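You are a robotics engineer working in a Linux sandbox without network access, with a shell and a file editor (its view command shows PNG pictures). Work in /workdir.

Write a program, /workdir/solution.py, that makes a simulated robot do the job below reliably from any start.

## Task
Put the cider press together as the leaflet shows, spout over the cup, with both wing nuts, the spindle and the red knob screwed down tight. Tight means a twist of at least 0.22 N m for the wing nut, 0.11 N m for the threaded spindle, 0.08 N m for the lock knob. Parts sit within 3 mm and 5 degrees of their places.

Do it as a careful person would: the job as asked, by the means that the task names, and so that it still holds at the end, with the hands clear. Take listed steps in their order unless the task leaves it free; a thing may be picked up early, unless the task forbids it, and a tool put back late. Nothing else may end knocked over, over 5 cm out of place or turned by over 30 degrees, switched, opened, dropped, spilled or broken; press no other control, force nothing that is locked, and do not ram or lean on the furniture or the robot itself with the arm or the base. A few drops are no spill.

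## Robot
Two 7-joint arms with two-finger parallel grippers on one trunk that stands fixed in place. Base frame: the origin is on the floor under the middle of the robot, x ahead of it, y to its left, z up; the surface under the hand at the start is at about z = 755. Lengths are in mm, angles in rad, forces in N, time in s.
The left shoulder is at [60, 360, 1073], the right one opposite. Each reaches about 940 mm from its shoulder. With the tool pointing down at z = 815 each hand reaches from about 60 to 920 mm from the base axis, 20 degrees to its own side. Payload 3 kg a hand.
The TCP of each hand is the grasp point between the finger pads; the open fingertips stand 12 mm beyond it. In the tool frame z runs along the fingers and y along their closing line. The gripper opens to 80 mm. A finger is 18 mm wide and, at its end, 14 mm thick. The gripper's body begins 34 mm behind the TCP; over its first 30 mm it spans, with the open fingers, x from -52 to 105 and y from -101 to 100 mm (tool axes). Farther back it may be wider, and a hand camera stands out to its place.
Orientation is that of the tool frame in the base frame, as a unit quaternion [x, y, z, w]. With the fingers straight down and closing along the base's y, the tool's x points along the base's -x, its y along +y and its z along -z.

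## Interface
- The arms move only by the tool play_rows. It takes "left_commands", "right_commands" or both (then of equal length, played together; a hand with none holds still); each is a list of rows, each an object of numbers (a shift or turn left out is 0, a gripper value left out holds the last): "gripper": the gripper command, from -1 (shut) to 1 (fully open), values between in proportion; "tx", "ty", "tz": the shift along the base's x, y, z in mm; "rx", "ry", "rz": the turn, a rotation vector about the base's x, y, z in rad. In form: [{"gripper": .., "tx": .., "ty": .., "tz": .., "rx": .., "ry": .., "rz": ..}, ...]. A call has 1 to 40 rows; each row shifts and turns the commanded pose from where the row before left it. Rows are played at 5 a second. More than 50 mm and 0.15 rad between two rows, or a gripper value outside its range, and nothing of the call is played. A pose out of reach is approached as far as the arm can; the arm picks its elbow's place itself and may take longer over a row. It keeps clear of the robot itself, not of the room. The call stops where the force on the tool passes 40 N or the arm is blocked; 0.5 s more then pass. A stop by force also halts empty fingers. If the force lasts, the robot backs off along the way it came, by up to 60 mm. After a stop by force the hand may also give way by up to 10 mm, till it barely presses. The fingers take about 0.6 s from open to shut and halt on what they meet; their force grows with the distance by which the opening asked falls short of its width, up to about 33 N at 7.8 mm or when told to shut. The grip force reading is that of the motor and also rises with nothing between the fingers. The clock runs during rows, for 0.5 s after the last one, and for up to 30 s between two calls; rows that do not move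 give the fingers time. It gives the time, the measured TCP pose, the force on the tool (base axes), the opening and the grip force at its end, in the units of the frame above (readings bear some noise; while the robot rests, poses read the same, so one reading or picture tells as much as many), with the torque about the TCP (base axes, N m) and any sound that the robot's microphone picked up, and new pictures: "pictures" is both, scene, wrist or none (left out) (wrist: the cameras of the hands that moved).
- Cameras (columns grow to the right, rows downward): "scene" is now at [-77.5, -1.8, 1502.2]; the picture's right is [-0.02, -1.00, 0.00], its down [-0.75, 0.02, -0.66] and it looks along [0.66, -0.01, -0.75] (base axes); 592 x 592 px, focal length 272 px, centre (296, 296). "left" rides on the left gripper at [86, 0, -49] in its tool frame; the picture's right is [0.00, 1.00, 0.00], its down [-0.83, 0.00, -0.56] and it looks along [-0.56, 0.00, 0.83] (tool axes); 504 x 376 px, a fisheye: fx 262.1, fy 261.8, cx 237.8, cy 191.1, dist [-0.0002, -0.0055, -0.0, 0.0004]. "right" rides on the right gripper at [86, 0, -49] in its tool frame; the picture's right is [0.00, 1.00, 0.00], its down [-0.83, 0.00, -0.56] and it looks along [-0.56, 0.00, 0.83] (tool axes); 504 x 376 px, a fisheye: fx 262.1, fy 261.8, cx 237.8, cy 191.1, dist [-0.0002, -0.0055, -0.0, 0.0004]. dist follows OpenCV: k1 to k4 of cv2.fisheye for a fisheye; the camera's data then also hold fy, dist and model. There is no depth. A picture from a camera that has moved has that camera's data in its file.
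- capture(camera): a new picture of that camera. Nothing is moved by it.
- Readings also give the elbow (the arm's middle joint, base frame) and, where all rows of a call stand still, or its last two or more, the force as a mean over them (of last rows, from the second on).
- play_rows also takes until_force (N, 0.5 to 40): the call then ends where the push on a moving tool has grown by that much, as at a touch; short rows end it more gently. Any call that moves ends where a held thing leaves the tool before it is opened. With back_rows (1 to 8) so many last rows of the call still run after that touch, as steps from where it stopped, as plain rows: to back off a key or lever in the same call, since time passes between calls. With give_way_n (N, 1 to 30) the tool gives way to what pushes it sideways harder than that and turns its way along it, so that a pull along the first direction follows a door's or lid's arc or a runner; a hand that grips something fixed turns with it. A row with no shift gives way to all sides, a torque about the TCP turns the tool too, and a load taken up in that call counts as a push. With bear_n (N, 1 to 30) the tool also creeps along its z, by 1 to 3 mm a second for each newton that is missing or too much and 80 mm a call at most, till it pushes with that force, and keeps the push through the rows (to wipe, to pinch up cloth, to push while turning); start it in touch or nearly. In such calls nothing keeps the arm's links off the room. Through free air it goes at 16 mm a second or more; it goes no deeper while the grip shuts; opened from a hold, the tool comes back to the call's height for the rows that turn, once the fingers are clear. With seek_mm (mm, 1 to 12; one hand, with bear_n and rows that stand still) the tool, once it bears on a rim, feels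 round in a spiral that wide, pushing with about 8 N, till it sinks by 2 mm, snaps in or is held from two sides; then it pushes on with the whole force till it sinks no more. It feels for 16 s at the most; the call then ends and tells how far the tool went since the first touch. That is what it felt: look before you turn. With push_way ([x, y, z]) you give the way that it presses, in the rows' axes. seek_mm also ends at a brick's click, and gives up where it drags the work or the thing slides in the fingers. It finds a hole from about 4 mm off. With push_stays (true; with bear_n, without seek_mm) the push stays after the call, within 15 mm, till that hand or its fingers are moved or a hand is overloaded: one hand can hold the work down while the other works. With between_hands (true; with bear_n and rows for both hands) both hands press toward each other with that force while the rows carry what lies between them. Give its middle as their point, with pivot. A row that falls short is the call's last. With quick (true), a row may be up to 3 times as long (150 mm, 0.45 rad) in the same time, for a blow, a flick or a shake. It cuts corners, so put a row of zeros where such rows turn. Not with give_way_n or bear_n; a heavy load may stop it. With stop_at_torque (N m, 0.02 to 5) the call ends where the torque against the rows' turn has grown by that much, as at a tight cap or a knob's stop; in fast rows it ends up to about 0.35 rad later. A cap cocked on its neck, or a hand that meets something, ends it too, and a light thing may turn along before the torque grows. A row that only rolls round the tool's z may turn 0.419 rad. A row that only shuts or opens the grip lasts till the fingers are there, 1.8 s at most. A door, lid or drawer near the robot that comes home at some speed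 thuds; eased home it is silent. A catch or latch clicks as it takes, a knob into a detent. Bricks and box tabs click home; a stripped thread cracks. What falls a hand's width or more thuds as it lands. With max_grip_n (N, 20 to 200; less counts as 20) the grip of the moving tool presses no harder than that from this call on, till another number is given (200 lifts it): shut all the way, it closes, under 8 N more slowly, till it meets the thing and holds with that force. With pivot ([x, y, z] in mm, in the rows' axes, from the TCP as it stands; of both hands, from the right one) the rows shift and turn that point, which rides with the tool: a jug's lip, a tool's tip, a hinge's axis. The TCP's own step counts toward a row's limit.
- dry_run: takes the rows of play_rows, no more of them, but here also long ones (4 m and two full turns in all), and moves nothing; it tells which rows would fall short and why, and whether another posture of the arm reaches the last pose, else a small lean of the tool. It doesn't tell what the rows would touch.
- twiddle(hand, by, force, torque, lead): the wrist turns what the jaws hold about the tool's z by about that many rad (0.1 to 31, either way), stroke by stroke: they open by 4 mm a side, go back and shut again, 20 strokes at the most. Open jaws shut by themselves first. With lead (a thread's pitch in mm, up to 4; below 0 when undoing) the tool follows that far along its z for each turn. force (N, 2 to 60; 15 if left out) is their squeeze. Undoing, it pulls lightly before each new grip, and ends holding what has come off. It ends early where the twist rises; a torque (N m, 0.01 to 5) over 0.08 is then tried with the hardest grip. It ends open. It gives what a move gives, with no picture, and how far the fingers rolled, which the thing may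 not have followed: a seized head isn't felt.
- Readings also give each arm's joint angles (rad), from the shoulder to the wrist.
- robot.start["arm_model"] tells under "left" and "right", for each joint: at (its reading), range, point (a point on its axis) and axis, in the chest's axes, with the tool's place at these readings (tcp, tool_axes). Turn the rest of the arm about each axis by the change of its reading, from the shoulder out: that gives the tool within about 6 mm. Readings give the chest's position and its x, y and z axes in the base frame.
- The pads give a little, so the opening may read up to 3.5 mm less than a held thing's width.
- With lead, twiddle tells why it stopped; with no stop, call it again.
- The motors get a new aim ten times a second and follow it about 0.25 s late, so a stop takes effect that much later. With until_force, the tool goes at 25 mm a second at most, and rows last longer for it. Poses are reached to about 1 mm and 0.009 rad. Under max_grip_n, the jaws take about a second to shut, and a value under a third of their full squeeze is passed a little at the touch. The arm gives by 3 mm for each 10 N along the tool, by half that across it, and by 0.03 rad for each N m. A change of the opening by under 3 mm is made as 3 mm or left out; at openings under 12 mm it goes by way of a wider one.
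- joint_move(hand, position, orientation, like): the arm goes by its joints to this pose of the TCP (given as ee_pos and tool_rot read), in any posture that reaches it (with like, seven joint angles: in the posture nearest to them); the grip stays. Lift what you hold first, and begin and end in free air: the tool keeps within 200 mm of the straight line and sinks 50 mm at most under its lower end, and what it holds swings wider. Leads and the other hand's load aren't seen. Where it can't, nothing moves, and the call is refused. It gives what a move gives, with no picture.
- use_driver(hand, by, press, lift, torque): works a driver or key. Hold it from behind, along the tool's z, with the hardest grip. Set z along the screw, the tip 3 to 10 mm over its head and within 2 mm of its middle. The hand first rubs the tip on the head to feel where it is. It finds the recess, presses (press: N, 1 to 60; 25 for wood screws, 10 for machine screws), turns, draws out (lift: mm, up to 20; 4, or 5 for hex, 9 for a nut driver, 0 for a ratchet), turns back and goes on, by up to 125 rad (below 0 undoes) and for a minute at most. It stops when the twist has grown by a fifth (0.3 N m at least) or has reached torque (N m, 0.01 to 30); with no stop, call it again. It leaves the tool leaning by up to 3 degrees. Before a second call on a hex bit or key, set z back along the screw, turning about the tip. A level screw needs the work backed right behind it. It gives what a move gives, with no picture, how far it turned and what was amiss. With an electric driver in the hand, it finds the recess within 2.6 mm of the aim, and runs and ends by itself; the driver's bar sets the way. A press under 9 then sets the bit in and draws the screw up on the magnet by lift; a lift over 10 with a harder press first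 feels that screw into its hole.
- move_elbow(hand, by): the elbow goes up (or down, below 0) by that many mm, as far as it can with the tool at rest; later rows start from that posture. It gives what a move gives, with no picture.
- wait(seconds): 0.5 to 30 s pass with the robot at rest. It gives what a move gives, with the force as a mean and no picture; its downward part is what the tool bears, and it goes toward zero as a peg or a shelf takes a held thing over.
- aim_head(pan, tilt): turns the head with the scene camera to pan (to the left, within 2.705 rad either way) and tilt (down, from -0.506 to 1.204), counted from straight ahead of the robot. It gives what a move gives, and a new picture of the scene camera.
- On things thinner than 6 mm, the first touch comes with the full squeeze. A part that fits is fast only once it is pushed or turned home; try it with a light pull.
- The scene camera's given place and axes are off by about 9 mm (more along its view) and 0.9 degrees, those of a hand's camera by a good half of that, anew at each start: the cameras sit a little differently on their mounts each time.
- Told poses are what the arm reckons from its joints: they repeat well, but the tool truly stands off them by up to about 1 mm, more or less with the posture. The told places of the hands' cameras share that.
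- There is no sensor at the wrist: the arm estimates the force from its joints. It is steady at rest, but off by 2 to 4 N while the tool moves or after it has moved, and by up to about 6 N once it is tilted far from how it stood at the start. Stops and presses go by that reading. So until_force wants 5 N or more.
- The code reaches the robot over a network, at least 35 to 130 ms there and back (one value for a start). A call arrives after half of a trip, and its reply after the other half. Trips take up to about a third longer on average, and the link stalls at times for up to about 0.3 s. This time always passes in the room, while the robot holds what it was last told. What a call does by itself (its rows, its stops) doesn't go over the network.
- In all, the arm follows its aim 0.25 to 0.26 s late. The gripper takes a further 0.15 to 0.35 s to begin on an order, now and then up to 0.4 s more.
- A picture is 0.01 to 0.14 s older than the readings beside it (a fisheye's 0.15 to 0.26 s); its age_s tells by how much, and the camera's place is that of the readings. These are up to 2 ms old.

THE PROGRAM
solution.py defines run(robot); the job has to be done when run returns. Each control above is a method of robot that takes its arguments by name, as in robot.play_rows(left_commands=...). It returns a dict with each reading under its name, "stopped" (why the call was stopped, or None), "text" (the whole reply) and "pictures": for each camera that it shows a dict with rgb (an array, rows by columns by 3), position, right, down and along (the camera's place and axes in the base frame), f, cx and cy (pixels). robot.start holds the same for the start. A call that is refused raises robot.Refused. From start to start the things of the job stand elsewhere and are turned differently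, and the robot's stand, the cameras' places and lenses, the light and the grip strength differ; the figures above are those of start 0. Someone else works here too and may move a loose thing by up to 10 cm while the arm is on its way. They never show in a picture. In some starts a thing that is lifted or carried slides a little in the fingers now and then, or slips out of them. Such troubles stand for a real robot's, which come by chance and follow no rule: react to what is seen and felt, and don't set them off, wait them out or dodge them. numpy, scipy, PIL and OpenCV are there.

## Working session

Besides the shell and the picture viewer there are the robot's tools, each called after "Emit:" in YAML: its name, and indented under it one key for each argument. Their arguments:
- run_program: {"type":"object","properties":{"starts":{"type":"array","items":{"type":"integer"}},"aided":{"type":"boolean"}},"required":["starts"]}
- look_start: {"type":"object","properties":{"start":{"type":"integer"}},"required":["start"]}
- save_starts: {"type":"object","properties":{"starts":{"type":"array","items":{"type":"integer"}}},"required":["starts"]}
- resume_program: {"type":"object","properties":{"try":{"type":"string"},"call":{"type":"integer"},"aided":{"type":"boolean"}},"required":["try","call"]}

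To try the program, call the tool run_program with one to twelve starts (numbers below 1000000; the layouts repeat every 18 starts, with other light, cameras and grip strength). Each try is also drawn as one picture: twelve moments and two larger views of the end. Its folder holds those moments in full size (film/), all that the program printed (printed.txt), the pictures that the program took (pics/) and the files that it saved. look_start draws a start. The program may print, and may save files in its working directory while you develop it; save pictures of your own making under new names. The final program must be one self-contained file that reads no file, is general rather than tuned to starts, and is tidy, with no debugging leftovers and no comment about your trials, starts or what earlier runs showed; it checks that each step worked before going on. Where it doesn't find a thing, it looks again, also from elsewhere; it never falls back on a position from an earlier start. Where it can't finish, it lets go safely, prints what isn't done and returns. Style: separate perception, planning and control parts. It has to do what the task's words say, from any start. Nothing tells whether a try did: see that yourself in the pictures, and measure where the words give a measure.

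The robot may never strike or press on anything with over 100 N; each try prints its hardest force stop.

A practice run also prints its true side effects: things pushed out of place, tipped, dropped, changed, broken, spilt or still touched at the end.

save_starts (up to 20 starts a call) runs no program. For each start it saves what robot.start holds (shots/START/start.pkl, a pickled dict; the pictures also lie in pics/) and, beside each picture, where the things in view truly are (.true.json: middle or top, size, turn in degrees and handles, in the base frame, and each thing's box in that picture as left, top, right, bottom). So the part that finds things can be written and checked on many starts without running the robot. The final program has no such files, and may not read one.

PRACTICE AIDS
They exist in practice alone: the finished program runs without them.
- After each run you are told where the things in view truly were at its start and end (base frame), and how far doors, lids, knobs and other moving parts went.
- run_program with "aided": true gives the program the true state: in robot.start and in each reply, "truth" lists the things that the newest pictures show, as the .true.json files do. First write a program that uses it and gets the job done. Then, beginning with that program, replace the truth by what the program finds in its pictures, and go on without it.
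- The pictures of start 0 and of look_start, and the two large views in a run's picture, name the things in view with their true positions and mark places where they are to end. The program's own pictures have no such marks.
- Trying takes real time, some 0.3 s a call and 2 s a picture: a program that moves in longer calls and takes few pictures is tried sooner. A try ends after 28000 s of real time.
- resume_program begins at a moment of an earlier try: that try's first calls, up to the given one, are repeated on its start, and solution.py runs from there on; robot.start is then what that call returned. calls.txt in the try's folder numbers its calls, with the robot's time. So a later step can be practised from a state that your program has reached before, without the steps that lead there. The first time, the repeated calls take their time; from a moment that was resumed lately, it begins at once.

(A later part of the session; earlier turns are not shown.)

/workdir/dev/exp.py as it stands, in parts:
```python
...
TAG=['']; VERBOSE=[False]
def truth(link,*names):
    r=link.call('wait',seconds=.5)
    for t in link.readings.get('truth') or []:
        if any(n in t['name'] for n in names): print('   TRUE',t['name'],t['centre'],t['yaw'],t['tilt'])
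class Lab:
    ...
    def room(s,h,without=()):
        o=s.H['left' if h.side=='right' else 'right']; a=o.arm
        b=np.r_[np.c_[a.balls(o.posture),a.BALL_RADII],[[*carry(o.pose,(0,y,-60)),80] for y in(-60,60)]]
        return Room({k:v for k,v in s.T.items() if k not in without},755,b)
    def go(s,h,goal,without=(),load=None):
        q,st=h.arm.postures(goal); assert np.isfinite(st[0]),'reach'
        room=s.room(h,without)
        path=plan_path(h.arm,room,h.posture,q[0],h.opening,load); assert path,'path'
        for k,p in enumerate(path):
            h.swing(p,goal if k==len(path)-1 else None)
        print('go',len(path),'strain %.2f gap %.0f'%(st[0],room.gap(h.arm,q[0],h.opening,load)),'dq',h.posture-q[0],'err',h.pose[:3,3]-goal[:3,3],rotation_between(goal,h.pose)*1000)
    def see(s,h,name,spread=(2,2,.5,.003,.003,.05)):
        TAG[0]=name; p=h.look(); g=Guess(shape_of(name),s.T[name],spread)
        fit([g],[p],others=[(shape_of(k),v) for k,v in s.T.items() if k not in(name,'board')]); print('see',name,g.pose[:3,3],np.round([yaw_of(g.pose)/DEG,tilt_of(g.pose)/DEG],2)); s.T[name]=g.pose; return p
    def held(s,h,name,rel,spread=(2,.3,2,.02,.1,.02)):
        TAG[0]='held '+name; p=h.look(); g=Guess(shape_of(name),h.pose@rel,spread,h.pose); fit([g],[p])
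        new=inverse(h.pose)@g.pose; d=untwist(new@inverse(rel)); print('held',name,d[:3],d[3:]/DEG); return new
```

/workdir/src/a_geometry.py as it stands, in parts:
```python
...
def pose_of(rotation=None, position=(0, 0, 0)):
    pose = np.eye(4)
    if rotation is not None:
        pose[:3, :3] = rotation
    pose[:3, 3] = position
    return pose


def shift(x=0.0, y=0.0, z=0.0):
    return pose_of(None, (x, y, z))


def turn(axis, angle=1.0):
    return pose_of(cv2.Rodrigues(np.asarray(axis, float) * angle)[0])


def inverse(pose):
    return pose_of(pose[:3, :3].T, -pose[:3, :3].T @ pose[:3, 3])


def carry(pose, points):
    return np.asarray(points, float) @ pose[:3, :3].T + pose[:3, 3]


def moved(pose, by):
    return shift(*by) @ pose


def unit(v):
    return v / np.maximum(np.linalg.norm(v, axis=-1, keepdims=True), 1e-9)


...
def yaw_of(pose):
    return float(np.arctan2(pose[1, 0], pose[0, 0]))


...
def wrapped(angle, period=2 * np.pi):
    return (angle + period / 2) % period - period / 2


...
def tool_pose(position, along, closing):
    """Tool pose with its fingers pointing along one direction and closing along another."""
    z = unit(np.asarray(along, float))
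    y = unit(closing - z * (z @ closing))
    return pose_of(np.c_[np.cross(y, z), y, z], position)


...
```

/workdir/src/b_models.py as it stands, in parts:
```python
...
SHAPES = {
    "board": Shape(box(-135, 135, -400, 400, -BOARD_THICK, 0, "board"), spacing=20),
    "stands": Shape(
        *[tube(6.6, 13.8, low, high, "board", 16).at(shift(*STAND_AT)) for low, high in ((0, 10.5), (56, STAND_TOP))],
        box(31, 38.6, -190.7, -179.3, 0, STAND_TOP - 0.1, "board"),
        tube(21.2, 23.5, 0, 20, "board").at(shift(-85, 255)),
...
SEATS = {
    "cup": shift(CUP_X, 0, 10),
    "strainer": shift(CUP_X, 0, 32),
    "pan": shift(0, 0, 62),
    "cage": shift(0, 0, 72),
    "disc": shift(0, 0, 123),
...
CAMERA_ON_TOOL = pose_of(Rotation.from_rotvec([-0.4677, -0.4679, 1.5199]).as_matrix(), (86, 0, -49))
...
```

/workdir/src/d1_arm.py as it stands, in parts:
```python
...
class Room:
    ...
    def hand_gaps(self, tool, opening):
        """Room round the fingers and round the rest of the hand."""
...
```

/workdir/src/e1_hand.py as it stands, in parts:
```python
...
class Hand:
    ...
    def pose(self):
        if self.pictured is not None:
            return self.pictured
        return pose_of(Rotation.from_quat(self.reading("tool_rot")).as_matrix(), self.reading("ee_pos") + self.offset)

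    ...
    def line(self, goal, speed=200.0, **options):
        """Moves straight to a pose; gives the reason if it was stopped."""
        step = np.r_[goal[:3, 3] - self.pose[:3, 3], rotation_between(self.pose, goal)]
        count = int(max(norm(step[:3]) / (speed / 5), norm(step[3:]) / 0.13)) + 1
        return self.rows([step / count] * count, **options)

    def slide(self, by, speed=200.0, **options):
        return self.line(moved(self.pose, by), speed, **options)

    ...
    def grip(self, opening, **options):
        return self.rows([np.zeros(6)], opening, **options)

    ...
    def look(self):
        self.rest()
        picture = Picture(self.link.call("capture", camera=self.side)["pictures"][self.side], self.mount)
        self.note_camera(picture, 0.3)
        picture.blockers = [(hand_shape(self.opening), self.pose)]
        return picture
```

```bash
cd /workdir; cat src/d1_arm.py src/e1_hand.py
```

```text
# ======================================================================================
# Planning: the arms' kinematics, room to move, and paths
# ======================================================================================

class Arm:
    """Kinematics of one arm. All methods take any number of postures at once."""

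    EASY = np.array([0.1, 0.0, 0.0, 1.9, 0.0, 1.3, -0.8])
    PULL = np.array([0.10, 0.05, 0.25, 0.0, 0.15, 0.03, 0.03])
    BALL_RADII = np.array([75, 70, 70, 72, 72, 70, 68, 68, 68, 58, 58, 55, 52], float)

    def __init__(self, start, side):
        model = start["arm_model"][side]
        chest = pose_of(Rotation.from_matrix(np.array(start["chest axes"]).T).as_matrix(), start["chest position"])
        self.at = np.array(model["at"])
        self.points = carry(chest, model["point"])
        self.axes = unit(np.array(model["axis"]) @ chest[:3, :3].T)
        self.tool_at = chest @ pose_of(Rotation.from_matrix(np.array(model["tool_axes"]).T).as_matrix(), model["tcp"])
        self.low, self.high = np.array(model["range"]).T + [[0.08], [-0.08]]
        self.low[3], self.low[5] = 0.68, -0.25  # short of a straight elbow and of a folded wrist
        self.skews = np.array([np.cross(np.eye(3), a) for a in self.axes])
        self.shoulder = self.points[0]

    def links(self, q):
        """How each link has moved from where the model gives it."""
        change = (np.asarray(q) - self.at)[..., None, None]
        steps = np.zeros(change.shape[:-2] + (4, 4))
        steps[..., :3, :3] = np.eye(3) + np.sin(change) * self.skews + (1 - np.cos(change)) * (self.skews @ self.skews)
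        steps[..., :3, 3] = self.points - np.einsum("...ij,...j->...i", steps[..., :3, :3], self.points)
        steps[..., 3, 3] = 1
        for k in range(1, 7):
            steps[..., k, :, :] = steps[..., k - 1, :, :] @ steps[..., k, :, :]
        return steps

    def joints(self, q):
        """A point on each joint's axis, the axes, and the tool's pose."""
        links = self.links(q)
        turned = links[..., :3, :3]
        return (np.einsum("...ij,...j->...i", turned, self.points) + links[..., :3, 3],
                np.einsum("...ij,...j->...i", turned, self.axes), links[..., 6, :, :] @ self.tool_at)

    def tool(self, q):
        return self.joints(q)[2]

    def balls(self, q):
        """Middles of the balls that cover the arm from the shoulder to the wrist."""
        points, axes, tool = self.joints(q)
        shoulder, upper, elbow, wrist, last = (points[..., k, :] for k in (1, 2, 3, 5, 6))
        pin = axes[..., 5, :]
        along = unit(wrist - elbow)
        forearm = axes[..., 4, :] * np.sign((axes[..., 4, :] * along).sum(-1, keepdims=True))
        return np.stack([shoulder, (2 * shoulder + upper) / 3, (shoulder + 2 * upper) / 3, upper, elbow,
                         wrist - 330 * forearm, wrist - 230 * forearm, wrist - 115 * forearm, wrist,
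                         wrist + 65 * pin, wrist - 65 * pin, last, last - 40 * tool[..., :3, 2]], -2)

    def strain(self, q):
        """How awkward a posture is: near a joint's limit or far from the easy one."""
        limits = np.exp((self.low - q) / 0.2) + np.exp((q - self.high) / 0.2)
        return (self.PULL * (q - self.EASY) ** 2 + limits).sum(-1)

    def solve(self, goals, seeds, ease=1.0, rounds=45):
        """Postures that reach the tool poses, from these seeds, and whether each does."""
        q = np.array(seeds, float)
        for k in range(rounds):
            points, axes, tool = self.joints(q)
            miss = np.c_[(goals[:, :3, 3] - tool[:, :3, 3]) / 300,
                         Rotation.from_matrix(goals[:, :3, :3] @ tool[:, :3, :3].transpose(0, 2, 1)).as_rotvec()]
            slopes = np.concatenate([np.cross(axes, tool[:, None, :3, 3] - points) / 300, axes], -1)
            low, high = np.exp((self.low - q) / 0.2), np.exp((q - self.high) / 0.2)
            relax = -ease * (k < rounds - 6) * (2 * self.PULL * (q - self.EASY) + (high - low) / 0.2)
            give = 1 / (1 + 12 * (low + high))
            relax *= 0.6 * give
            weighed = slopes * give[..., None]
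            lack = miss - np.einsum("nj,njk->nk", relax, slopes)
            pull = np.linalg.solve(slopes.transpose(0, 2, 1) @ weighed + 2e-4 * np.eye(6), lack[..., None])
            step = relax + (weighed @ pull)[..., 0]
            q = np.clip(q + step / np.maximum(1, abs(step).max(1, keepdims=True) / 0.4), self.low, self.high)
        return q, norm(miss) < 0.003

    def postures(self, goals):
        """The easiest posture for each tool pose and its strain, which is infinite where it is out of reach."""
        goals = np.asarray(goals).reshape(-1, 4, 4)
        best, strains = np.tile(self.EASY, (len(goals), 1)), np.full(len(goals), np.inf)
        near = np.flatnonzero(norm(goals[:, :3, 3] - 207 * goals[:, :3, 2] - self.shoulder) < 805)
        if len(near):
            seeds = self.EASY + [(0, 0, 0, 0, bend, 0, roll) for bend, roll in
                                 ((0, -1.6), (0, 1.6), (1.3, -1.4), (1.3, 1.4), (-1.3, -1.4), (-1.3, 1.4))]
            q, reached = self.solve(np.repeat(goals[near], len(seeds), 0), np.tile(seeds, (len(near), 1)))
            strain = np.where(reached, self.strain(q), np.inf).reshape(len(near), -1)
            pick = strain.argmin(1)
            best[near], strains[near] = q.reshape(len(near), -1, 7)[np.arange(len(near)), pick], strain.min(1)
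        return best, strains

    def follow(self, q, goal):
        """The posture that a straight move from q to the tool pose ends in, or None."""
        found, reached = self.solve(goal[None], [q], ease=0, rounds=15)
        return found[0] if reached[0] and abs(found[0] - q).max() < 1.3 else None


def box_distances(points, boxes):
    """Distance of each point from each box; negative inside."""
    beyond = np.maximum(boxes[:, 0] - points[:, None], points[:, None] - boxes[:, 1])
    return norm(np.maximum(beyond, 0)) + np.minimum(beyond.max(-1), 0)


def box_outlines(boxes, count=5):
    """Points along the edges of each box."""
    grid = np.array([p for p in itertools.product(np.linspace(0, 1, count), repeat=3)
                     if sum(v in (0, 1) for v in p) >= 2])
    return (boxes[:, None, 0] + grid * (boxes[:, 1] - boxes[:, 0])[:, None]).reshape(-1, 3)


class Room:
    """What an arm has to keep clear of: table, board, the things on them, the leaflet and the other arm."""

    FAR = 60.0

    def __init__(self, things, table, other_balls):
        self.table, self.other_balls = table, other_balls
        self.from_board = inverse(things["board"]) if "board" in things else None
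        clouds = [carry(pose, shape_of(name).cloud) for name, pose in things.items() if name != "board"]
        self.cloud = np.concatenate(clouds + [[(0, 0, 0)]])
        self.tree = cKDTree(self.cloud)

    def floor_gap(self, points):
        """Distance of each point from the table, the board, and the space behind it where the leaflet stands."""
        gap = points[:, 2] - self.table
        if self.from_board is None:
            return gap - 260
        boxes = np.array([[(*-BOARD_HALF, -50), (*BOARD_HALF, 0)], [(255, -20, -50), (600, 470, 90)],
                          [(280, -20, -50), (600, 470, 180)], [(305, -20, -50), (600, 470, 265)]])
        return np.minimum(gap, box_distances(carry(self.from_board, points), boxes).min(1))

    def hand_gaps(self, tool, opening):
        """Room round the fingers and round the rest of the hand."""
        boxes = hand_boxes(opening)
        gaps = np.minimum(self.floor_gap(carry(tool, box_outlines(boxes))).reshape(len(boxes), -1).min(1), self.FAR)
        local = carry(inverse(tool), self.cloud)
        local = local[((local > (-85, -135, -230)) & (local < (140, 135, 45))).all(1)]
        if len(local):
            gaps = np.minimum(gaps, box_distances(local, boxes).min(0))
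        others = box_distances(carry(inverse(tool), self.other_balls[:, :3]), boxes).min(1) - self.other_balls[:, 3]
        return gaps[:4].min(), min(gaps[4:].min(), others.min())

    def arm_gap(self, arm, q):
        balls, radii = arm.balls(q)[3:], arm.BALL_RADII[3:]
        gaps = np.minimum(self.floor_gap(balls), self.tree.query(balls, distance_upper_bound=150)[0])
        others = (norm(balls[:, None] - self.other_balls[:, :3]) - self.other_balls[:, 3]).min(1)
        return (np.minimum(gaps, others) - radii).min()

    def load_gap(self, shape, pose):
        points = carry(pose, shape.cloud[::3])
        return min(self.floor_gap(points).min(), self.tree.query(points, distance_upper_bound=25)[0].min())

    def gap(self, arm, q, opening, load=None):
        """The least room round the arm, its hand and the (shape, pose in the hand) that it carries."""
        tool = arm.tool(q)
        gap = min(*self.hand_gaps(tool, opening), self.arm_gap(arm, q))
        return min(gap, self.load_gap(load[0], tool @ load[1])) if load else gap


def plan_path(arm, room, first, last, opening, load=None):
    """Postures to pass on the way from one to another, with straight joint moves between them; or None."""
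    def gap_at(q):
        return room.gap(arm, q, opening, load)

    def clear(a, b):
        ends = min(gap_at(a), gap_at(b))
        count = int(abs(b - a).max() / 0.04 + norm(arm.tool(a)[:3, 3] - arm.tool(b)[:3, 3]) / 25) + 2
        shares = np.random.default_rng(0).permutation(np.linspace(0, 1, count + 1)[1:-1])
        return all(gap_at(a + s * (b - a)) >= min(ends - 1.5, 18) for s in shares)

    def raised(q, height):
        tool = arm.tool(q)
        if tool[2, 3] > height - 10:
            return q
        for inward in (0, 40, 100):
            goal = moved(tool, (height - tool[2, 3]) * Z + inward * unit((arm.shoulder - tool[:3, 3]) * (1, 1, 0)))
            found = arm.follow(q, goal)
            if found is not None:
                return found
        return q

    if clear(first, last):
        return [last]
    for height in room.table + np.array([130, 200, 280, 340, 400, 480]):
        up, down = raised(first, height), raised(last, height)
        if clear(first, up) and clear(down, last):
            middle = raised((up + down) / 2, height + 60)
            for between in ([], [middle], [np.r_[arm.EASY[:6] - (0, 0.3, 0, 0, 0, 0), middle[6]]]):
                chain = [up, *between, down]
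                if all(clear(a, b) for a, b in zip(chain, chain[1:])):
                    chain = [first, *chain, last]
                    return [b for a, b in zip(chain, chain[1:]) if abs(b - a).max() > 1e-6]
    return None


# ======================================================================================
# Control: one hand's moves, grip and camera
# ======================================================================================

class Setback(Exception):
    """A step did not work out; it may be tried again."""


class Link:
    """The robot and its newest readings."""

    def __init__(self, robot):
        self.robot, self.readings = robot, dict(robot.start)

    def call(self, control, **arguments):
        try:
            reply = getattr(self.robot, control)(**arguments)
        except self.robot.Refused as refusal:
            raise Setback(f"{control} was refused: {refusal}") from None
        self.readings.update(reply)
        return reply


class Hand:
    """One arm with its gripper and camera. Its poses agree with the places that its camera is told to have."""

    def __init__(self, link, side):
        self.link, self.side = link, side
        self.arm = Arm(link.robot.start, side)
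        self.mount = Mount()
        self.offset = np.zeros(3)
        self.pictured = None
        self.note_camera(Picture(link.robot.start["pictures"][side], self.mount), 1.0)

    def reading(self, what):
        return np.array(self.link.readings[f"{self.side}_{what}"], float)

    @property
    def pose(self):
        if self.pictured is not None:
            return self.pictured
        return pose_of(Rotation.from_quat(self.reading("tool_rot")).as_matrix(), self.reading("ee_pos") + self.offset)

    @property
    def posture(self):
        return self.reading("joint angles")

    @property
    def opening(self):
        return float(self.reading("opening"))

    @property
    def force(self):
        return self.reading("wrist_force")

    def note_camera(self, picture, weight):
        self.pictured = picture.told @ inverse(CAMERA_ON_TOOL)
        self.offset += weight * (self.pictured[:3, 3] - self.reading("ee_pos") - self.offset)

    def act(self, control, **arguments):
        self.pictured = None
        return self.link.call(control, **arguments)

    def rows(self, steps, opening=None, **options):
        """Plays rows of (shift, rotation vector); gives the reason if they were stopped."""
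        rows = [dict(zip(("tx", "ty", "tz", "rx", "ry", "rz"), map(float, step))) for step in steps]
        if opening is not None:
            rows[0]["gripper"] = float(np.clip(2 * opening / WIDE_OPEN - 1, -1, 1))
        for k in range(0, len(rows), 40):
            stopped = self.act("play_rows", **{f"{self.side}_commands": rows[k:k + 40]}, **options)["stopped"]
            if stopped:
                return stopped
        return None

    def line(self, goal, speed=200.0, **options):
        """Moves straight to a pose; gives the reason if it was stopped."""
        step = np.r_[goal[:3, 3] - self.pose[:3, 3], rotation_between(self.pose, goal)]
        count = int(max(norm(step[:3]) / (speed / 5), norm(step[3:]) / 0.13)) + 1
        return self.rows([step / count] * count, **options)

    def slide(self, by, speed=200.0, **options):
        return self.line(moved(self.pose, by), speed, **options)

    def swing(self, posture, goal=None):
        """Moves by the joints to a posture, whose exact tool pose may be given."""
        goal = self.arm.tool(posture) if goal is None else goal
        return self.act("joint_move", hand=self.side, position=(goal[:3, 3] - self.offset).tolist(),
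                        orientation=Rotation.from_matrix(goal[:3, :3]).as_quat().tolist(),
                        like=posture.tolist())["stopped"]

    def grip(self, opening, **options):
        return self.rows([np.zeros(6)], opening, **options)

    def rest(self, seconds=0.5):
        self.link.call("wait", seconds=seconds)

    def look(self):
        self.rest()
        picture = Picture(self.link.call("capture", camera=self.side)["pictures"][self.side], self.mount)
        self.note_camera(picture, 0.3)
        picture.blockers = [(hand_shape(self.opening), self.pose)]
        return picture
```

```bash
cd /workdir; cat dev/exp.py dev/x1.py dev/x2.py dev/lib.py dev/mont.py dev/build.sh
```

```text
# ---------------- dev helpers
import pickle, time, os
np.set_printoptions(precision=2,suppress=True,linewidth=200)
_call=Link.call
_N=[0,0]
def _logged(self,control,**a):
    r=_call(self,control,**a)
    _N[1]+=1
    if control=='capture':
        h=a['camera']; R=self.readings
        pickle.dump(dict(tag=TAG[0],hand=h,pic=r['pictures'][h],truth=r.get('truth'),read={k:v for k,v in R.items() if k not in('pictures','truth','arm_model','text')}),open(f'snap_{_N[0]:03d}.pkl','wb')); _N[0]+=1
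    if VERBOSE[0] and control not in('capture','wait') or r.get('stopped'):
        skip=('_ee_pos','_tool_rot','_wrist','_opening','_finger','_joint angles','_elbow','chest','head pan','time_s','joints allow')
        extra=[l for l in r['text'].split('\n') if not any(s in l.split(':')[0] for s in skip)]
        h=a.get('hand') or ('left' if 'left_commands' in a else 'right'); R=self.readings
        print(f"  #{_N[1]} {R['time_s']} {control} {h[0]} {R[h+'_ee_pos']} F{R[h+'_wrist_force']} T{R[h+'_wrist_torque']} o{R[h+'_opening']} g{R[h+'_finger_force']}",*extra)
    return r
Link.call=_logged
TAG=['']; VERBOSE=[False]
def truth(link,*names):
    r=link.call('wait',seconds=.5)
    for t in link.readings.get('truth') or []:
        if any(n in t['name'] for n in names): print('   TRUE',t['name'],t['centre'],t['yaw'],t['tilt'])
class Lab:
    "start 11 with known poses"
    def __init__(s,robot,mounts=True):
        if 'arm_model' not in robot.start or not robot.start.get('pictures',{}).get('left'):
            now=dict(robot.start); s0=pickle.load(open('/workdir/shots/11/start.pkl','rb'))
            class P:
                start=s0; Refused=robot.Refused
                def __getattr__(s,k): return getattr(robot,k)
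            s.link=Link(P()); s.H={h:Hand(s.link,h) for h in('left','right')}; s.link.call('wait',seconds=.5)
            for h in s.H.values(): h.pictured=None
        else: s.link=Link(robot); s.H={h:Hand(s.link,h) for h in('left','right')}
        for h,e in pickle.load(open('/workdir/tmp/mount007.pkl','rb')).items(): s.H[h].mount.error=e
        names=['board','frame','beam','wheel','cup','strainer','pan','cage','disc','nut 1','nut 2','knob','spindle']
        s.T=dict(zip(names,pickle.load(open('/workdir/tmp/tune.pkl','rb'))[1])); s.T['board']=shift(615,-20.5,767); s.T['stands']=s.T['board']
        s.T['frame']=moved(s.T['frame'],(0,0,-1))
    def room(s,h,without=()):
        o=s.H['left' if h.side=='right' else 'right']; a=o.arm
        b=np.r_[np.c_[a.balls(o.posture),a.BALL_RADII],[[*carry(o.pose,(0,y,-60)),80] for y in(-60,60)]]
        return Room({k:v for k,v in s.T.items() if k not in without},755,b)
    def go(s,h,goal,without=(),load=None):
        q,st=h.arm.postures(goal); assert np.isfinite(st[0]),'reach'
        room=s.room(h,without)
        path=plan_path(h.arm,room,h.posture,q[0],h.opening,load); assert path,'path'
        for k,p in enumerate(path):
            h.swing(p,goal if k==len(path)-1 else None)
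        print('go',len(path),'strain %.2f gap %.0f'%(st[0],room.gap(h.arm,q[0],h.opening,load)),'dq',h.posture-q[0],'err',h.pose[:3,3]-goal[:3,3],rotation_between(goal,h.pose)*1000)
    def see(s,h,name,spread=(2,2,.5,.003,.003,.05)):
        TAG[0]=name; p=h.look(); g=Guess(shape_of(name),s.T[name],spread)
        fit([g],[p],others=[(shape_of(k),v) for k,v in s.T.items() if k not in(name,'board')]); print('see',name,g.pose[:3,3],np.round([yaw_of(g.pose)/DEG,tilt_of(g.pose)/DEG],2)); s.T[name]=g.pose; return p
    def held(s,h,name,rel,spread=(2,.3,2,.02,.1,.02)):
        TAG[0]='held '+name; p=h.look(); g=Guess(shape_of(name),h.pose@rel,spread,h.pose); fit([g],[p])
        new=inverse(h.pose)@g.pose; d=untwist(new@inverse(rel)); print('held',name,d[:3],d[3:]/DEG); return new
def place_beam(L):
    R=L.H['right']; T=L.T
    L.go(L.H['left'],tool_pose((400,560,1100),-Z,Y))
    B=T['beam']
    g=tool_pose(carry(B,(0,0,13)),-Z,X)
    L.go(R,moved(g,(0,0,90))); L.see(R,'beam'); B=T['beam']
    g=tool_pose(carry(B,(0,0,13)),-Z,B[:3,0])
    VERBOSE[0]=True
    R.line(moved(g,(0,0,25))); R.line(g,opening=55,until_force=10); print(R.pose[:3,3]-g[:3,3]); R.look(); print(R.pose[:3,3]-g[:3,3])
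    R.grip(0); rel=inverse(R.pose)@B
    R.slide((0,0,60)); rel=L.held(R,'beam',rel)
    del T['beam']
    goal=T['frame']@SEATS['beam']@inverse(rel)
    L.go(R,moved(goal,(0,0,60)),load=(SHAPES['beam'],rel))
    L.see(R,'frame'); rel=L.held(R,'beam',rel)
    goal=T['frame']@SEATS['beam']@inverse(rel)
    R.line(moved(goal,(0,0,35)),100); R.look(); d=goal[:3,3]-R.pose[:3,3]; print('err',d,rotation_between(R.pose,goal)*1000)
    R.line(moved(goal,(0,0,34))); R.look(); d=goal[:3,3]-R.pose[:3,3]; print('err',d,rotation_between(R.pose,goal)*1000)
    R.line(moved(goal,(0,0,-4)),until_force=8); R.look(); print('left',goal[:3,3]-R.pose[:3,3]); truth(L.link,'beam','frame')
    R.grip(55); R.slide((0,0,60)); T['beam']=T['frame']@SEATS['beam']; L.see(R,'beam',(2,2,2,.02,.02,.02)); truth(L.link,'beam','frame')
def run(robot):
    L=Lab(robot); place_beam(L)
def side(L,tag):
    TAG[0]=tag; L.H['left'].look(); truth(L.link,'nut','frame','spindle','knob','wheel')
def run(robot):
    print([k for k in robot.start])
    L=Lab(robot); R=L.H['right']; Lf=L.H['left']; T=L.T; T['beam']=T['frame']@SEATS['beam']
    R.grip(60)
    N=T['nut 1']; up=unit(N[:3,2]*(1,1,0))
    def grasp(N):
        up=unit(N[:3,2]*(1,1,0)); p=carry(N,(0,0,15)); p[2]=755+13.7
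        return tool_pose(p,-Z,np.cross(-Z,up))
    g=grasp(N)
    L.go(R,moved(g,(0,0,70))); L.see(R,'nut 1',(2,2,.5,.05,.05,.1)); N=T['nut 1']; g=grasp(N)
    VERBOSE[0]=True
    R.line(moved(g,(0,0,20))); R.line(g,until_force=10); R.grip(0); rel=inverse(R.pose)@N; print(rel)
    R.slide((0,0,60)); rel=L.held(R,'nut 1',rel,(2,.3,2,.05,.1,.2)); print(rel); del T['nut 1']
    S=T['frame']@shift(0,-100,221)
    goal=S@turn(Z,np.pi/2)@inverse(rel)
    if goal[0,2]<0: goal=S@turn(Z,-np.pi/2)@inverse(rel)
    VERBOSE[0]=False
    L.go(R,moved(goal,(-30,0,40)),load=(SHAPES['nut'],rel))
    cam=pose_of(tool_pose((0,0,0),unit(np.array([-.3,-1,-.25])),np.array([1,-.3,0]))[:3,:3]@turn(Z,np.pi/2)[:3,:3],carry(S,(50,150,45)))
    for c in (cam,cam@turn(Z,np.pi)):
        try: L.go(Lf,c@inverse(CAMERA_ON_TOOL)); break
        except AssertionError as e: print(e)
    VERBOSE[0]=True
    L.see(R,'frame'); rel=L.held(R,'nut 1',rel,(1,.3,1,.03,.05,.05))
    S=T['frame']@shift(0,-100,221); goal=S@turn(Z,wrapped(yaw_of(R.pose@rel)-yaw_of(S)))@inverse(rel)
    R.line(moved(goal,(0,0,5)),100); R.look(); print('err',goal[:3,3]-R.pose[:3,3]); side(L,'above')
    R.line(moved(goal,(0,0,-10)),until_force=6); L.held(R,'nut 1',rel); print('left',goal[:3,3]-R.pose[:3,3]); side(L,'down')
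    R.grip(55); side(L,'open'); R.slide(-50*R.pose[:3,2]+10*Z); R.look(); side(L,'away')
import glob,pickle,sys,time,json,os
for _f in sorted(glob.glob('/workdir/src/*.py')):
    exec(compile(open(_f).read(),_f,'exec'))
np.set_printoptions(precision=2,suppress=True,linewidth=200)
def snaps(run):
    return [pickle.load(open(f,'rb')) for f in sorted(glob.glob(glob.glob(f'/workdir/runs/{run}*')[0]+'/snap_*.pkl'))]
def ortho(pic,plane,w,h,s,grid=10):
    "plane: pose; image x = plane x, image up = plane y"
    xs=(np.arange(int(w*s))+.5)/s-w/2; ys=h/2-(np.arange(int(h*s))+.5)/s
    P=np.stack(list(np.meshgrid(xs,ys))+[np.zeros((len(ys),len(xs)))],-1)
    uv=pic.project(carry(plane,P)).astype(np.float32)
    im=cv2.remap(pic.rgb,uv[...,0],uv[...,1],cv2.INTER_CUBIC)[...,::-1].copy()
    im=(255*(im/255.)**.75).astype(np.uint8)
    if grid:
        for x in np.arange(-(w//2//grid)*grid,w/2,grid):
            for y in np.arange(-(h//2//grid)*grid,h/2,grid):
                cv2.circle(im,(int((x+w/2)*s),int((h/2-y)*s)),1 if (x or y) else 3,(255,255,0),-1)
    return im
def overlay(pic,bodies,sc=3,crop=None,pad=12,size=None,spacing=2.5):
    uvs=[]
    for i,(sh,T) in enumerate(bodies):
        p,d,o=visible_edges(sh,T,pic,[b for j,b in enumerate(bodies) if j!=i],spacing=spacing,most=1500)
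        uvs.append(pic.project(carry(T,p)))
    uv=np.concatenate(uvs) if uvs else np.zeros((0,2))
    x0,y0,x1,y1=0,0,*pic.size
    if crop is not None and len(uvs[crop]):
        x0,y0=np.maximum(uvs[crop].min(0)-pad,0).astype(int); x1,y1=np.minimum(uvs[crop].max(0)+pad,pic.size).astype(int)
    if size: sc=size/max(x1-x0,y1-y0)
    im=cv2.resize(pic.rgb[y0:y1,x0:x1,::-1],None,fx=sc,fy=sc,interpolation=cv2.INTER_CUBIC)
    im=(255*(im/255.)**.75).astype(np.uint8)
    for u in uv:
        q=((u-(x0,y0)+.5)*sc-.5)
        cv2.circle(im,(int(round(q[0])),int(round(q[1]))),1 if sc>2.2 else 0,(0,255,0),-1)
    return im[::-1,::-1].copy() if pic.bend is not None else im
def sheet(ims,cols,name='a.png',labels=None):
    H=max(i.shape[0] for i in ims);W=max(i.shape[1] for i in ims)
    ims=[cv2.copyMakeBorder(i,0,H-i.shape[0],0,W-i.shape[1],0) for i in ims]
    for k,i in enumerate(ims):
        if labels: cv2.putText(i,str(labels[k]),(3,14),0,0.5,(0,255,255),1)
    while len(ims)%cols: ims.append(np.zeros_like(ims[0]))
    cv2.imwrite('/workdir/tmp/'+name,np.vstack([np.hstack(ims[i:i+cols]) for i in range(0,len(ims),cols)]))
import sys,pickle,glob,cv2,numpy as np
# usage: mont.py rundir out scale cols idx...
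run,out,sc,cols=sys.argv[1],sys.argv[2],float(sys.argv[3]),int(sys.argv[4])
run=glob.glob(f'/workdir/runs/{run}*')[0]
ims=[]
for a in sys.argv[5:]:
    p=a.split(':')
    r=pickle.load(open(f'{run}/snap_{int(p[0]):03d}.pkl','rb'))
    im=r['pic']['rgb'][::-1,::-1,::-1] if r['hand']!='scene' else r['pic']['rgb'][...,::-1]
    if len(p)>1:
        x,y,w,h=map(int,p[1].split(',')); im=im[y:y+h,x:x+w]
    im=cv2.resize(im,None,fx=sc,fy=sc,interpolation=cv2.INTER_CUBIC)
    cv2.putText(im,p[0]+' '+str(r['tag']),(5,20),0,0.6,(0,255,255),1)
    ims.append(im)
H=max(i.shape[0] for i in ims);W=max(i.shape[1] for i in ims)
ims=[cv2.copyMakeBorder(i,0,H-i.shape[0],0,W-i.shape[1],0) for i in ims]
while len(ims)%cols: ims.append(np.zeros_like(ims[0]))
cv2.imwrite('/workdir/tmp/'+out,np.vstack([np.hstack(ims[i:i+cols]) for i in range(0,len(ims),cols)]))
#!/bin/sh
cd /workdir; cat src/*.py "$@" > solution.py; python3 -m py_compile solution.py
```

View /workdir/start0/pics/000_scene.png

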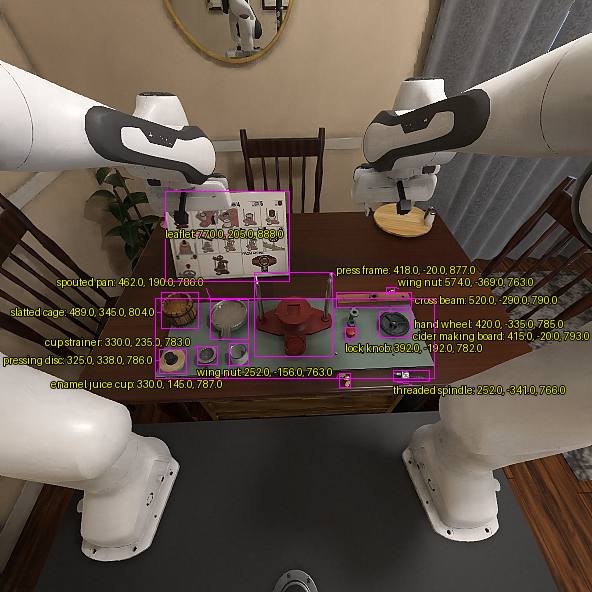

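```bash
cd /workdir; ls runs runs/009_start11 shots/11 shots/11/pics tmp pics; cat shots/11/pics/*scene*.true.json | head -c 5000; echo; cat runs/009_start11/printed.txt
```

```text
pics:

runs:
002_start1
003_start0
005_start5
006_start11
007_start11
008_start11
009_start11

runs/009_start11:
calls.txt
film
film.png
pics
printed.txt
snap_000.pkl
snap_001.pkl
snap_002.pkl
snap_003.pkl
snap_004.pkl
snap_005.pkl
snap_006.pkl
snap_007.pkl
snap_008.pkl
snap_009.pkl
snap_010.pkl
solution.py

shots/11:
pics
start.pkl

shots/11/pics:
000_left.json
000_left.png
000_left.true.json
000_right.json
000_right.png
000_right.true.json
000_scene.json
000_scene.png
000_scene.true.json

tmp:
a.png
all.png
b.png
mount006.pkl
mount007.pkl
t.py
tune.pkl
{"time_s": 0.0, "things": [{"name": "enamel juice cup", "centre": [530.0, 145.0, 787.0], "size": [50.0, 50.0, 40.0], "yaw": -90.0, "tilt": 0, "foot_top_z": [767.0, 807.0], "box": [261, 250, 276, 268]}, {"name": "cup strainer", "centre": [456.0, 232.0, 768.0], "size": [56.0, 56.0, 26.0], "yaw": 171.0, "tilt": 0, "foot_top_z": [755.0, 781.0], "box": [232, 269, 249, 283]}, {"name": "spouted pan", "centre": [662.0, 190.0, 786.0], "size": [120.0, 148.0, 26.0], "yaw": -90.0, "tilt": 0, "foot_top_z": [773.0, 799.0], "box": [246, 217, 278, 248]}, {"name": "slatted cage", "centre": [699.0, 358.0, 804.0], "size": [92.0, 92.0, 75.0], "yaw": 153.0, "tilt": 0, "foot_top_z": [767.0, 842.0], "box": [206, 204, 234, 235]}, {"name": "pressing disc", "centre": [473.0, 368.0, 785.0], "size": [74.0, 74.0, 38.0], "yaw": 31.0, "tilt": 20, "foot_top_z": [750.0, 820.0], "box": [193, 258, 214, 279]}, {"name": "cross beam", "centre": [720.0, -290.0, 790.0], "size": [244.0, 36.0, 30.0], "yaw": -90.0, "tilt": 0, "foot_top_z": [775.0, 805.0], "box": [355, 223, 422, 238]},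 {"name": "hand wheel", "centre": [620.0, -335.0, 785.0], "size": [96.0, 96.0, 12.0], "yaw": -90.0, "tilt": 0, "foot_top_z": [779.0, 791.0], "box": [389, 240, 416, 260]}, {"name": "wing nut", "centre": [453.0, -199.0, 763.0], "size": [41.0, 17.0, 21.0], "yaw": -133.0, "tilt": 90, "foot_top_z": [755.0, 772.0], "box": [360, 284, 371, 293]}, {"name": "wing nut", "centre": [438.0, -262.0, 763.0], "size": [41.0, 17.0, 21.0], "yaw": 154.0, "tilt": 90, "foot_top_z": [755.0, 772.0], "box": [381, 287, 390, 297]}, {"name": "threaded spindle", "centre": [580.0, -187.0, 778.0], "size": [26.0, 26.0, 100.0], "yaw": 101.0, "tilt": 83, "foot_top_z": [756.0, 800.0], "box": [353, 248, 371, 265]}, {"name": "lock knob", "centre": [484.0, -143.0, 782.0], "size": [30.0, 30.0, 30.0], "yaw": -1.0, "tilt": 0, "foot_top_z": [767.0, 797.0], "box": [346, 271, 356, 281]}, {"name": "press frame", "centre": [618.0, -20.0, 877.0], "size": [244.0, 180.0, 221.0], "yaw": -90.0, "tilt": 0, "foot_top_z": [767.0, 988.0], "box": [284, 188, 354, 266]}, {"name": "cider making board", "centre": [615.0, -20.0, 793.0], "size": [800.0, 270.0, 76.0], "yaw": -90.0, "tilt": 0, "foot_top_z": [755.0, 831.0], "box": [206, 219, 432, 287]}]}
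['stopped', 'text', 'time_s', 'left_ee_pos', 'left_tool_rot', 'left_wrist_force', 'left_mean force', 'left_wrist_torque', 'left_opening', 'left_finger_force', 'left_joint angles', 'left_elbow', 'right_ee_pos', 'right_tool_rot', 'right_wrist_force', 'right_mean force', 'right_wrist_torque', 'right_opening', 'right_finger_force', 'right_joint angles', 'right_elbow', 'chest position', 'chest axes', 'head pan, tilt', 'truth', 'pictures', 'arm_model']
go 3 strain 0.43 gap 32 dq [ 0.   -0.   -0.    0.   -0.01 -0.    0.02] err [-0.57 -0.53  0.42] [-3.32 -3.   -3.74]
see nut 1 [ 460.45 -206.28  764.82] [-131.74   91.29]
  #8 44.0 play_rows r [449.0, -194.8, 788.5] F[-1.0, -1.0, 0.2] T[0.23, -0.08, 0.09] o59.9 g0.1
  #9 45.3 play_rows r [448.1, -194.8, 779.3] F[-1.1, 0.9, 1.4] T[0.04, 0.04, 0.12] o59.9 g0.1 stopped in row 1 (right hand): the force on the tool changed by as much as was asked; the commanded pose now lies on the row's line, as far along as the tool got
  #10 47.0 play_rows r [448.9, -194.9, 783.6] F[-0.1, 0.4, -0.1] T[0.01, 0.09, 0.06] o0.0 g18.4 left_mean force: [-1.74, -0.89, -2.32] right_mean force: [-0.63, 0.39, 3.56] stopped in row 1 (right hand): the held thing left the tool; the commanded pose is now the measured one
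[[ -0.     0.02   1.   -14.87]
 [ -1.    -0.02  -0.    -0.74]
 [  0.02  -1.     0.02  18.66]
 [  0.     0.     0.     1.  ]]
  #11 48.0 play_rows r [448.7, -195.0, 843.1] F[-1.5, 0.4, -1.4] T[0.04, -0.01, 0.01] o0.0 g18.2
held nut 1 [-0.04  0.09  0.24] [ -1.93   0.47 -10.51]
[[ -0.18   0.     0.98 -14.59]
 [ -0.98  -0.05  -0.18   2.69]
 [  0.05  -1.     0.01  18.99]
 [  0.     0.     0.     1.  ]]
go 1 strain 1.46 gap 56 dq [ 0.09 -0.   -0.09  0.    0.    0.    0.  ] err [-0.46  0.41  0.13] [-0.16 -2.87  1.37]
go 1 strain 0.16 gap -11 dq [ 0.01  0.   -0.01 -0.   -0.    0.    0.  ] err [-0.04 -0.62  0.58] [ 4.85 -1.74 -1.9 ]
see frame [653.42 -20.19 766.75] [1.19 0.13]
held nut 1 [-0.38 -0.07 -0.46] [ 2.25 -0.64 -2.96]
  #20 59.4 play_rows r [635.1, -120.8, 1008.3] F[-1.0, -2.1, 0.8] T[0.28, 0.25, 0.22] o0.0 g18.7
err [ 0.33 -0.16 -5.39]
   TRUE hand wheel [620.0, -335.0, 785.0] -90.0 0
   TRUE wing nut [454.0, -197.0, 763.0] -132.0 90
   TRUE wing nut [438.0, -262.0, 763.0] 154.0 90
   TRUE threaded spindle [580.0, -187.0, 778.0] 101.0 83
   TRUE lock knob [520.0, -98.0, 782.0] 20.0 0
   TRUE press frame [618.0, -20.0, 877.0] -90.0 0
  #26 64.0 play_rows r [635.5, -121.1, 997.3] F[-1.8, -1.4, -0.4] T[0.27, 0.23, 0.17] o0.0 g18.4 stopped in row 1 (right hand): the force on the tool changed by as much as was asked; the commanded pose now lies on the row's line, as far along as the tool got
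held nut 1 [-1.05 -0.02 -1.78] [-0.05  5.36  0.27]
left [0.08 0.16 5.46]
   TRUE hand wheel [620.0, -335.0, 785.0] -90.0 0
   TRUE wing nut [454.0, -197.0, 763.0] -132.0 90
   TRUE wing nut [438.0, -262.0, 763.0] 154.0 90
   TRUE threaded spindle [580.0, -187.0, 778.0] 101.0 83
   TRUE lock knob [520.0, -98.0, 782.0] 20.0 0
   TRUE press frame [618.0, -20.0, 877.0] -90.0 0
  #32 68.5 play_rows r [635.6, -121.1, 997.6] F[-0.9, 0.0, -0.6] T[0.3, 0.11, -0.05] o55.1 g0.1 left_mean force: [0.04, -2.38, -0.51] right_mean force: [-1.02, -0.59, -0.55]
   TRUE hand wheel [620.0, -335.0, 785.0] -90.0 0
   TRUE wing nut [454.0, -197.0, 763.0] -132.0 90
   TRUE wing nut [438.0, -262.0, 763.0] 154.0 90
   TRUE threaded spindle [580.0, -187.0, 778.0] 101.0 83
   TRUE lock knob [520.0, -98.0, 782.0] 20.0 0
   TRUE press frame [618.0, -20.0, 877.0] -90.0 0
  #36 71.6 play_rows r [586.2, -123.5, 1006.1] F[-2.5, -2.3, 3.0] T[0.29, 0.51, 0.18] o55.1 g0.0
   TRUE hand wheel [620.0, -335.0, 785.0] -90.0 0
   TRUE wing nut [454.0, -197.0, 763.0] -132.0 90
   TRUE wing nut [438.0, -262.0, 763.0] 154.0 90
   TRUE threaded spindle [580.0, -187.0, 778.0] 101.0 83
   TRUE lock knob [520.0, -98.0, 782.0] 20.0 0
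   TRUE press frame [618.0, -20.0, 877.0] -90.0 0
```

```bash
cd /workdir; cat > dev/x2.py <<'E'
def side(L,tag):
    TAG[0]=tag; L.H['left'].look(); truth(L.link,'nut','frame')
def run(robot):
    L=Lab(robot); R=L.H['right']; Lf=L.H['left']; T=L.T; T['beam']=T['frame']@SEATS['beam']
    R.grip(50)
    name='nut 2'
    N=T[name]; print(N)
    def grasp(N):
        up=unit(N[:3,2]*(1,1,0)); p=carry(N,(0,0,15)); p[2]=755+13.7
        return tool_pose(p,-Z,np.cross(-Z,up))
    g=grasp(N)
    L.go(R,moved(g,(0,0,70))); L.see(R,name,(2,2,.5,.05,.05,.1)); N=T[name]; g=grasp(N); print('gaps',L.room(R,[name]).hand_gaps(g,50))
    VERBOSE[0]=True
    R.line(moved(g,(0,0,20))); R.line(g,until_force=10); R.grip(0); rel=inverse(R.pose)@N; print(rel); assert R.opening>30
    R.slide((0,0,60)); rel=L.held(R,name,rel,(2,.3,2,.05,.1,.2)); print(rel); del T[name]
    S=T['frame']@shift(0,-100,221)
    goal=S@turn(Z,np.pi/2)@inverse(rel)
    if goal[0,2]<0: goal=S@turn(Z,-np.pi/2)@inverse(rel)
    VERBOSE[0]=False
    L.go(R,moved(goal,(-30,0,40)),load=(SHAPES['nut'],rel))
    cam=pose_of(tool_pose((0,0,0),unit(np.array([-.3,-1,-.25])),np.array([1,-.3,0]))[:3,:3]@turn(Z,np.pi/2)[:3,:3],carry(S,(50,150,45)))
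    for c in (cam,cam@turn(Z,np.pi)):
        try: L.go(Lf,c@inverse(CAMERA_ON_TOOL)); break
        except AssertionError as e: print(e)
    VERBOSE[0]=True
    rel=L.held(R,name,rel,(1,.3,1,.03,.05,.05))
    S=T['frame']@shift(0,-100,221); print(S[:3,3]); goal=S@turn(Z,wrapped(yaw_of(R.pose@rel)-yaw_of(S)))@inverse(rel)
    R.line(moved(goal,(0,0,5)),100); R.look(); print('err',goal[:3,3]-R.pose[:3,3]); side(L,'above')
    R.line(moved(goal,(0,0,-10)),until_force=6); L.held(R,name,rel); print('left',goal[:3,3]-R.pose[:3,3]); side(L,'down')
    R.grip(55); side(L,'open'); R.slide(-50*R.pose[:3,2]+10*Z); R.look(); side(L,'away')
E
sh dev/build.sh dev/exp.py dev/x1.py dev/x2.py
```

```text
(no output)
```

Emit:
resume_program:
  try: "008_start11"
  call: 34
  aided: true

```text
start 11: the program ran to its end; ended at 81 s after 41 calls; force stops 0; side effects: none; picture: runs/010_start11/film.png
truly, at the start (base frame, mm): enamel juice cup middle [530.0, 145.0, 787.0], turned -90.0 degrees; cup strainer middle [456.0, 232.0, 768.0], turned 171.0 degrees; spouted pan middle [662.0, 190.0, 786.0], turned -90.0 degrees; slatted cage middle [699.0, 358.0, 804.0], turned 153.0 degrees; pressing disc middle [473.0, 368.0, 785.0], turned 31.0 degrees; cross beam middle [720.0, -290.0, 790.0], turned -90.0 degrees; hand wheel middle [620.0, -335.0, 785.0], turned -90.0 degrees; wing nut middle [453.0, -199.0, 763.0], turned -133.0 degrees; wing nut middle [438.0, -262.0, 763.0], turned 154.0 degrees; threaded spindle middle [580.0, -187.0, 778.0], turned 101.0 degrees; lock knob middle [484.0, -143.0, 782.0], turned -1.0 degrees; press frame middle [618.0, -20.0, 877.0], turned -90.0 degrees; cider making board middle [615.0, -20.0, 793.0], turned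 -90.0 degrees
truly, at the end (base frame, mm): enamel juice cup middle [530.0, 145.0, 787.0], turned -90.0 degrees; cup strainer middle [456.0, 232.0, 768.0], turned 171.0 degrees; spouted pan middle [662.0, 190.0, 786.0], turned -90.0 degrees; slatted cage middle [699.0, 358.0, 804.0], turned 153.0 degrees; pressing disc middle [473.0, 368.0, 785.0], turned 31.0 degrees; cross beam middle [650.0, -20.0, 972.0], turned -91.0 degrees; hand wheel middle [620.0, -335.0, 785.0], turned -90.0 degrees; wing nut middle [453.0, -199.0, 763.0], turned -133.0 degrees; wing nut middle [650.0, -120.0, 997.0], turned 91.0 degrees; threaded spindle middle [580.0, -187.0, 778.0], turned 101.0 degrees; lock knob middle [484.0, -143.0, 782.0], turned -1.0 degrees; press frame middle [618.0, -20.0, 877.0], turned -90.0 degrees; cider making board middle [615.0, -20.0, 793.0], turned -90.0 degrees; leaflet middle [940.0, 232.0, 888.0], turned -87.0 degrees

see nut 2 [ 434.55 -271.44  764.35] [154.23  89.88]
gaps (np.float64(-0.10560909070687785), np.float64(12.812707831025694))
  #8 46.3 play_rows r [439.8, -256.8, 788.3] F[0.4, -0.3, -0.8] T[0.14, 0.17, 0.15] o50.0 g0.1
  #9 47.6 play_rows r [441.0, -257.0, 769.0] F[-0.1, -2.3, -1.6] T[0.31, 0.24, 0.21] o50.0 g0.1
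  #10 49.3 play_rows r [441.0, -256.9, 769.0] F[0.9, -2.2, -1.7] T[0.33, 0.24, 0.23] o40.7 g25.7 left_mean force: [1.72, -0.6, -1.3] right_mean force: [0.8, -2.2, -1.67]
[[ -0.    -0.01   1.   -15.4 ]
 [ -1.    -0.    -0.    -0.64]
 [  0.    -1.    -0.01   4.56]
 [  0.     0.     0.     1.  ]]
  #11 50.2 play_rows r [441.3, -257.1, 829.0] F[-1.7, -0.2, -1.5] T[0.25, -0.07, -0.03] o40.7 g26.3
held nut 2 [ 0.75  0.14 -0.33] [-0.78  0.1  -0.28]
[[ -0.01  -0.01   1.   -14.65]
 [ -1.    -0.02  -0.01  -0.37]
 [  0.02  -1.    -0.01   4.27]
 [  0.     0.     0.     1.  ]]
go 3 strain 1.34 gap 53 dq [-0.    0.    0.01  0.    0.01  0.01 -0.  ] err [0.   0.05 0.08] [ 0.06 -3.3  -4.18]
go 1 strain 0.16 gap -19 dq [ 0.01 -0.   -0.01  0.    0.01  0.   -0.  ] err [0.66 0.98 0.28] [ 1.58 -2.38  2.98]
held nut 2 [-0.03 -0.06 -0.12] [0.14 0.76 0.17]
[ 650.56 -121.09  988.  ]
  #20 65.5 play_rows r [646.1, -119.8, 1007.7] F[-2.6, -4.0, 2.5] T[0.19, 0.54, 0.24] o40.7 g25.8
err [-0.41 -0.83 -4.82]
   TRUE wing nut [453.0, -199.0, 763.0] -133.0 90
   TRUE wing nut [651.0, -120.0, 1002.0] 91.0 1
   TRUE press frame [618.0, -20.0, 877.0] -90.0 0
  #26 69.9 play_rows r [645.2, -120.2, 1002.8] F[-4.8, -2.8, 2.9] T[0.31, 0.5, 0.18] o40.7 g25.7 stopped in row 1 (right hand): the force on the tool changed by as much as was asked; the commanded pose now lies on the row's line, as far along as the tool got
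held nut 2 [-0.19  0.4  -0.41] [0.42 0.33 0.07]
left [ 0.26 -0.52 -0.04]
   TRUE wing nut [453.0, -199.0, 763.0] -133.0 90
   TRUE wing nut [650.0, -120.0, 997.0] 91.0 0
   TRUE press frame [618.0, -20.0, 877.0] -90.0 0
  #32 74.2 play_rows r [645.3, -120.2, 1002.7] F[-2.4, -2.1, 2.5] T[0.31, 0.48, 0.12] o54.8 g0.1 left_mean force: [-0.26, -1.53, 0.54] right_mean force: [-2.84, -2.22, 2.56]
   TRUE wing nut [453.0, -199.0, 763.0] -133.0 90
   TRUE wing nut [650.0, -120.0, 997.0] 91.0 0
   TRUE press frame [618.0, -20.0, 877.0] -90.0 0
  #36 77.3 play_rows r [595.8, -121.6, 1013.8] F[-2.4, -2.5, -0.6] T[0.4, 0.11, 0.21] o54.8 g0.1
   TRUE wing nut [453.0, -199.0, 763.0] -133.0 90
   TRUE wing nut [650.0, -120.0, 997.0] 91.0 0
   TRUE press frame [618.0, -20.0, 877.0] -90.0 0
```

```bash
cd /workdir; ls runs/010*; python3 dev/mont.py 010 a.png 1.2 3 1 3 4 5 6 8 9 10; cat runs/010*/calls.txt | tail -12
```

```text
calls.txt
film
film.png
pics
printed.txt
snap_000.pkl
snap_001.pkl
snap_002.pkl
snap_003.pkl
snap_004.pkl
snap_005.pkl
snap_006.pkl
snap_007.pkl
snap_008.pkl
snap_009.pkl
solution.py
64 72.0 s capture
65 73.1 s wait
66 74.2 s play_rows
67 75.3 s wait
68 75.3 s capture
69 76.4 s wait
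70 77.3 s play_rows
71 78.4 s wait
72 78.4 s capture
73 79.5 s wait
74 79.5 s capture
75 80.5 s waitTraceback (most recent call last):
  File "/workdir/dev/mont.py", line 8, in <module>
    r=pickle.load(open(f'{run}/snap_{int(p[0]):03d}.pkl','rb'))
                  ~~~~^^^^^^^^^^^^^^^^^^^^^^^^^^^^^^^^^^^^^^^^
FileNotFoundError: [Errno 2] No such file or directory: '/workdir/runs/010_start11/snap_010.pkl'
```

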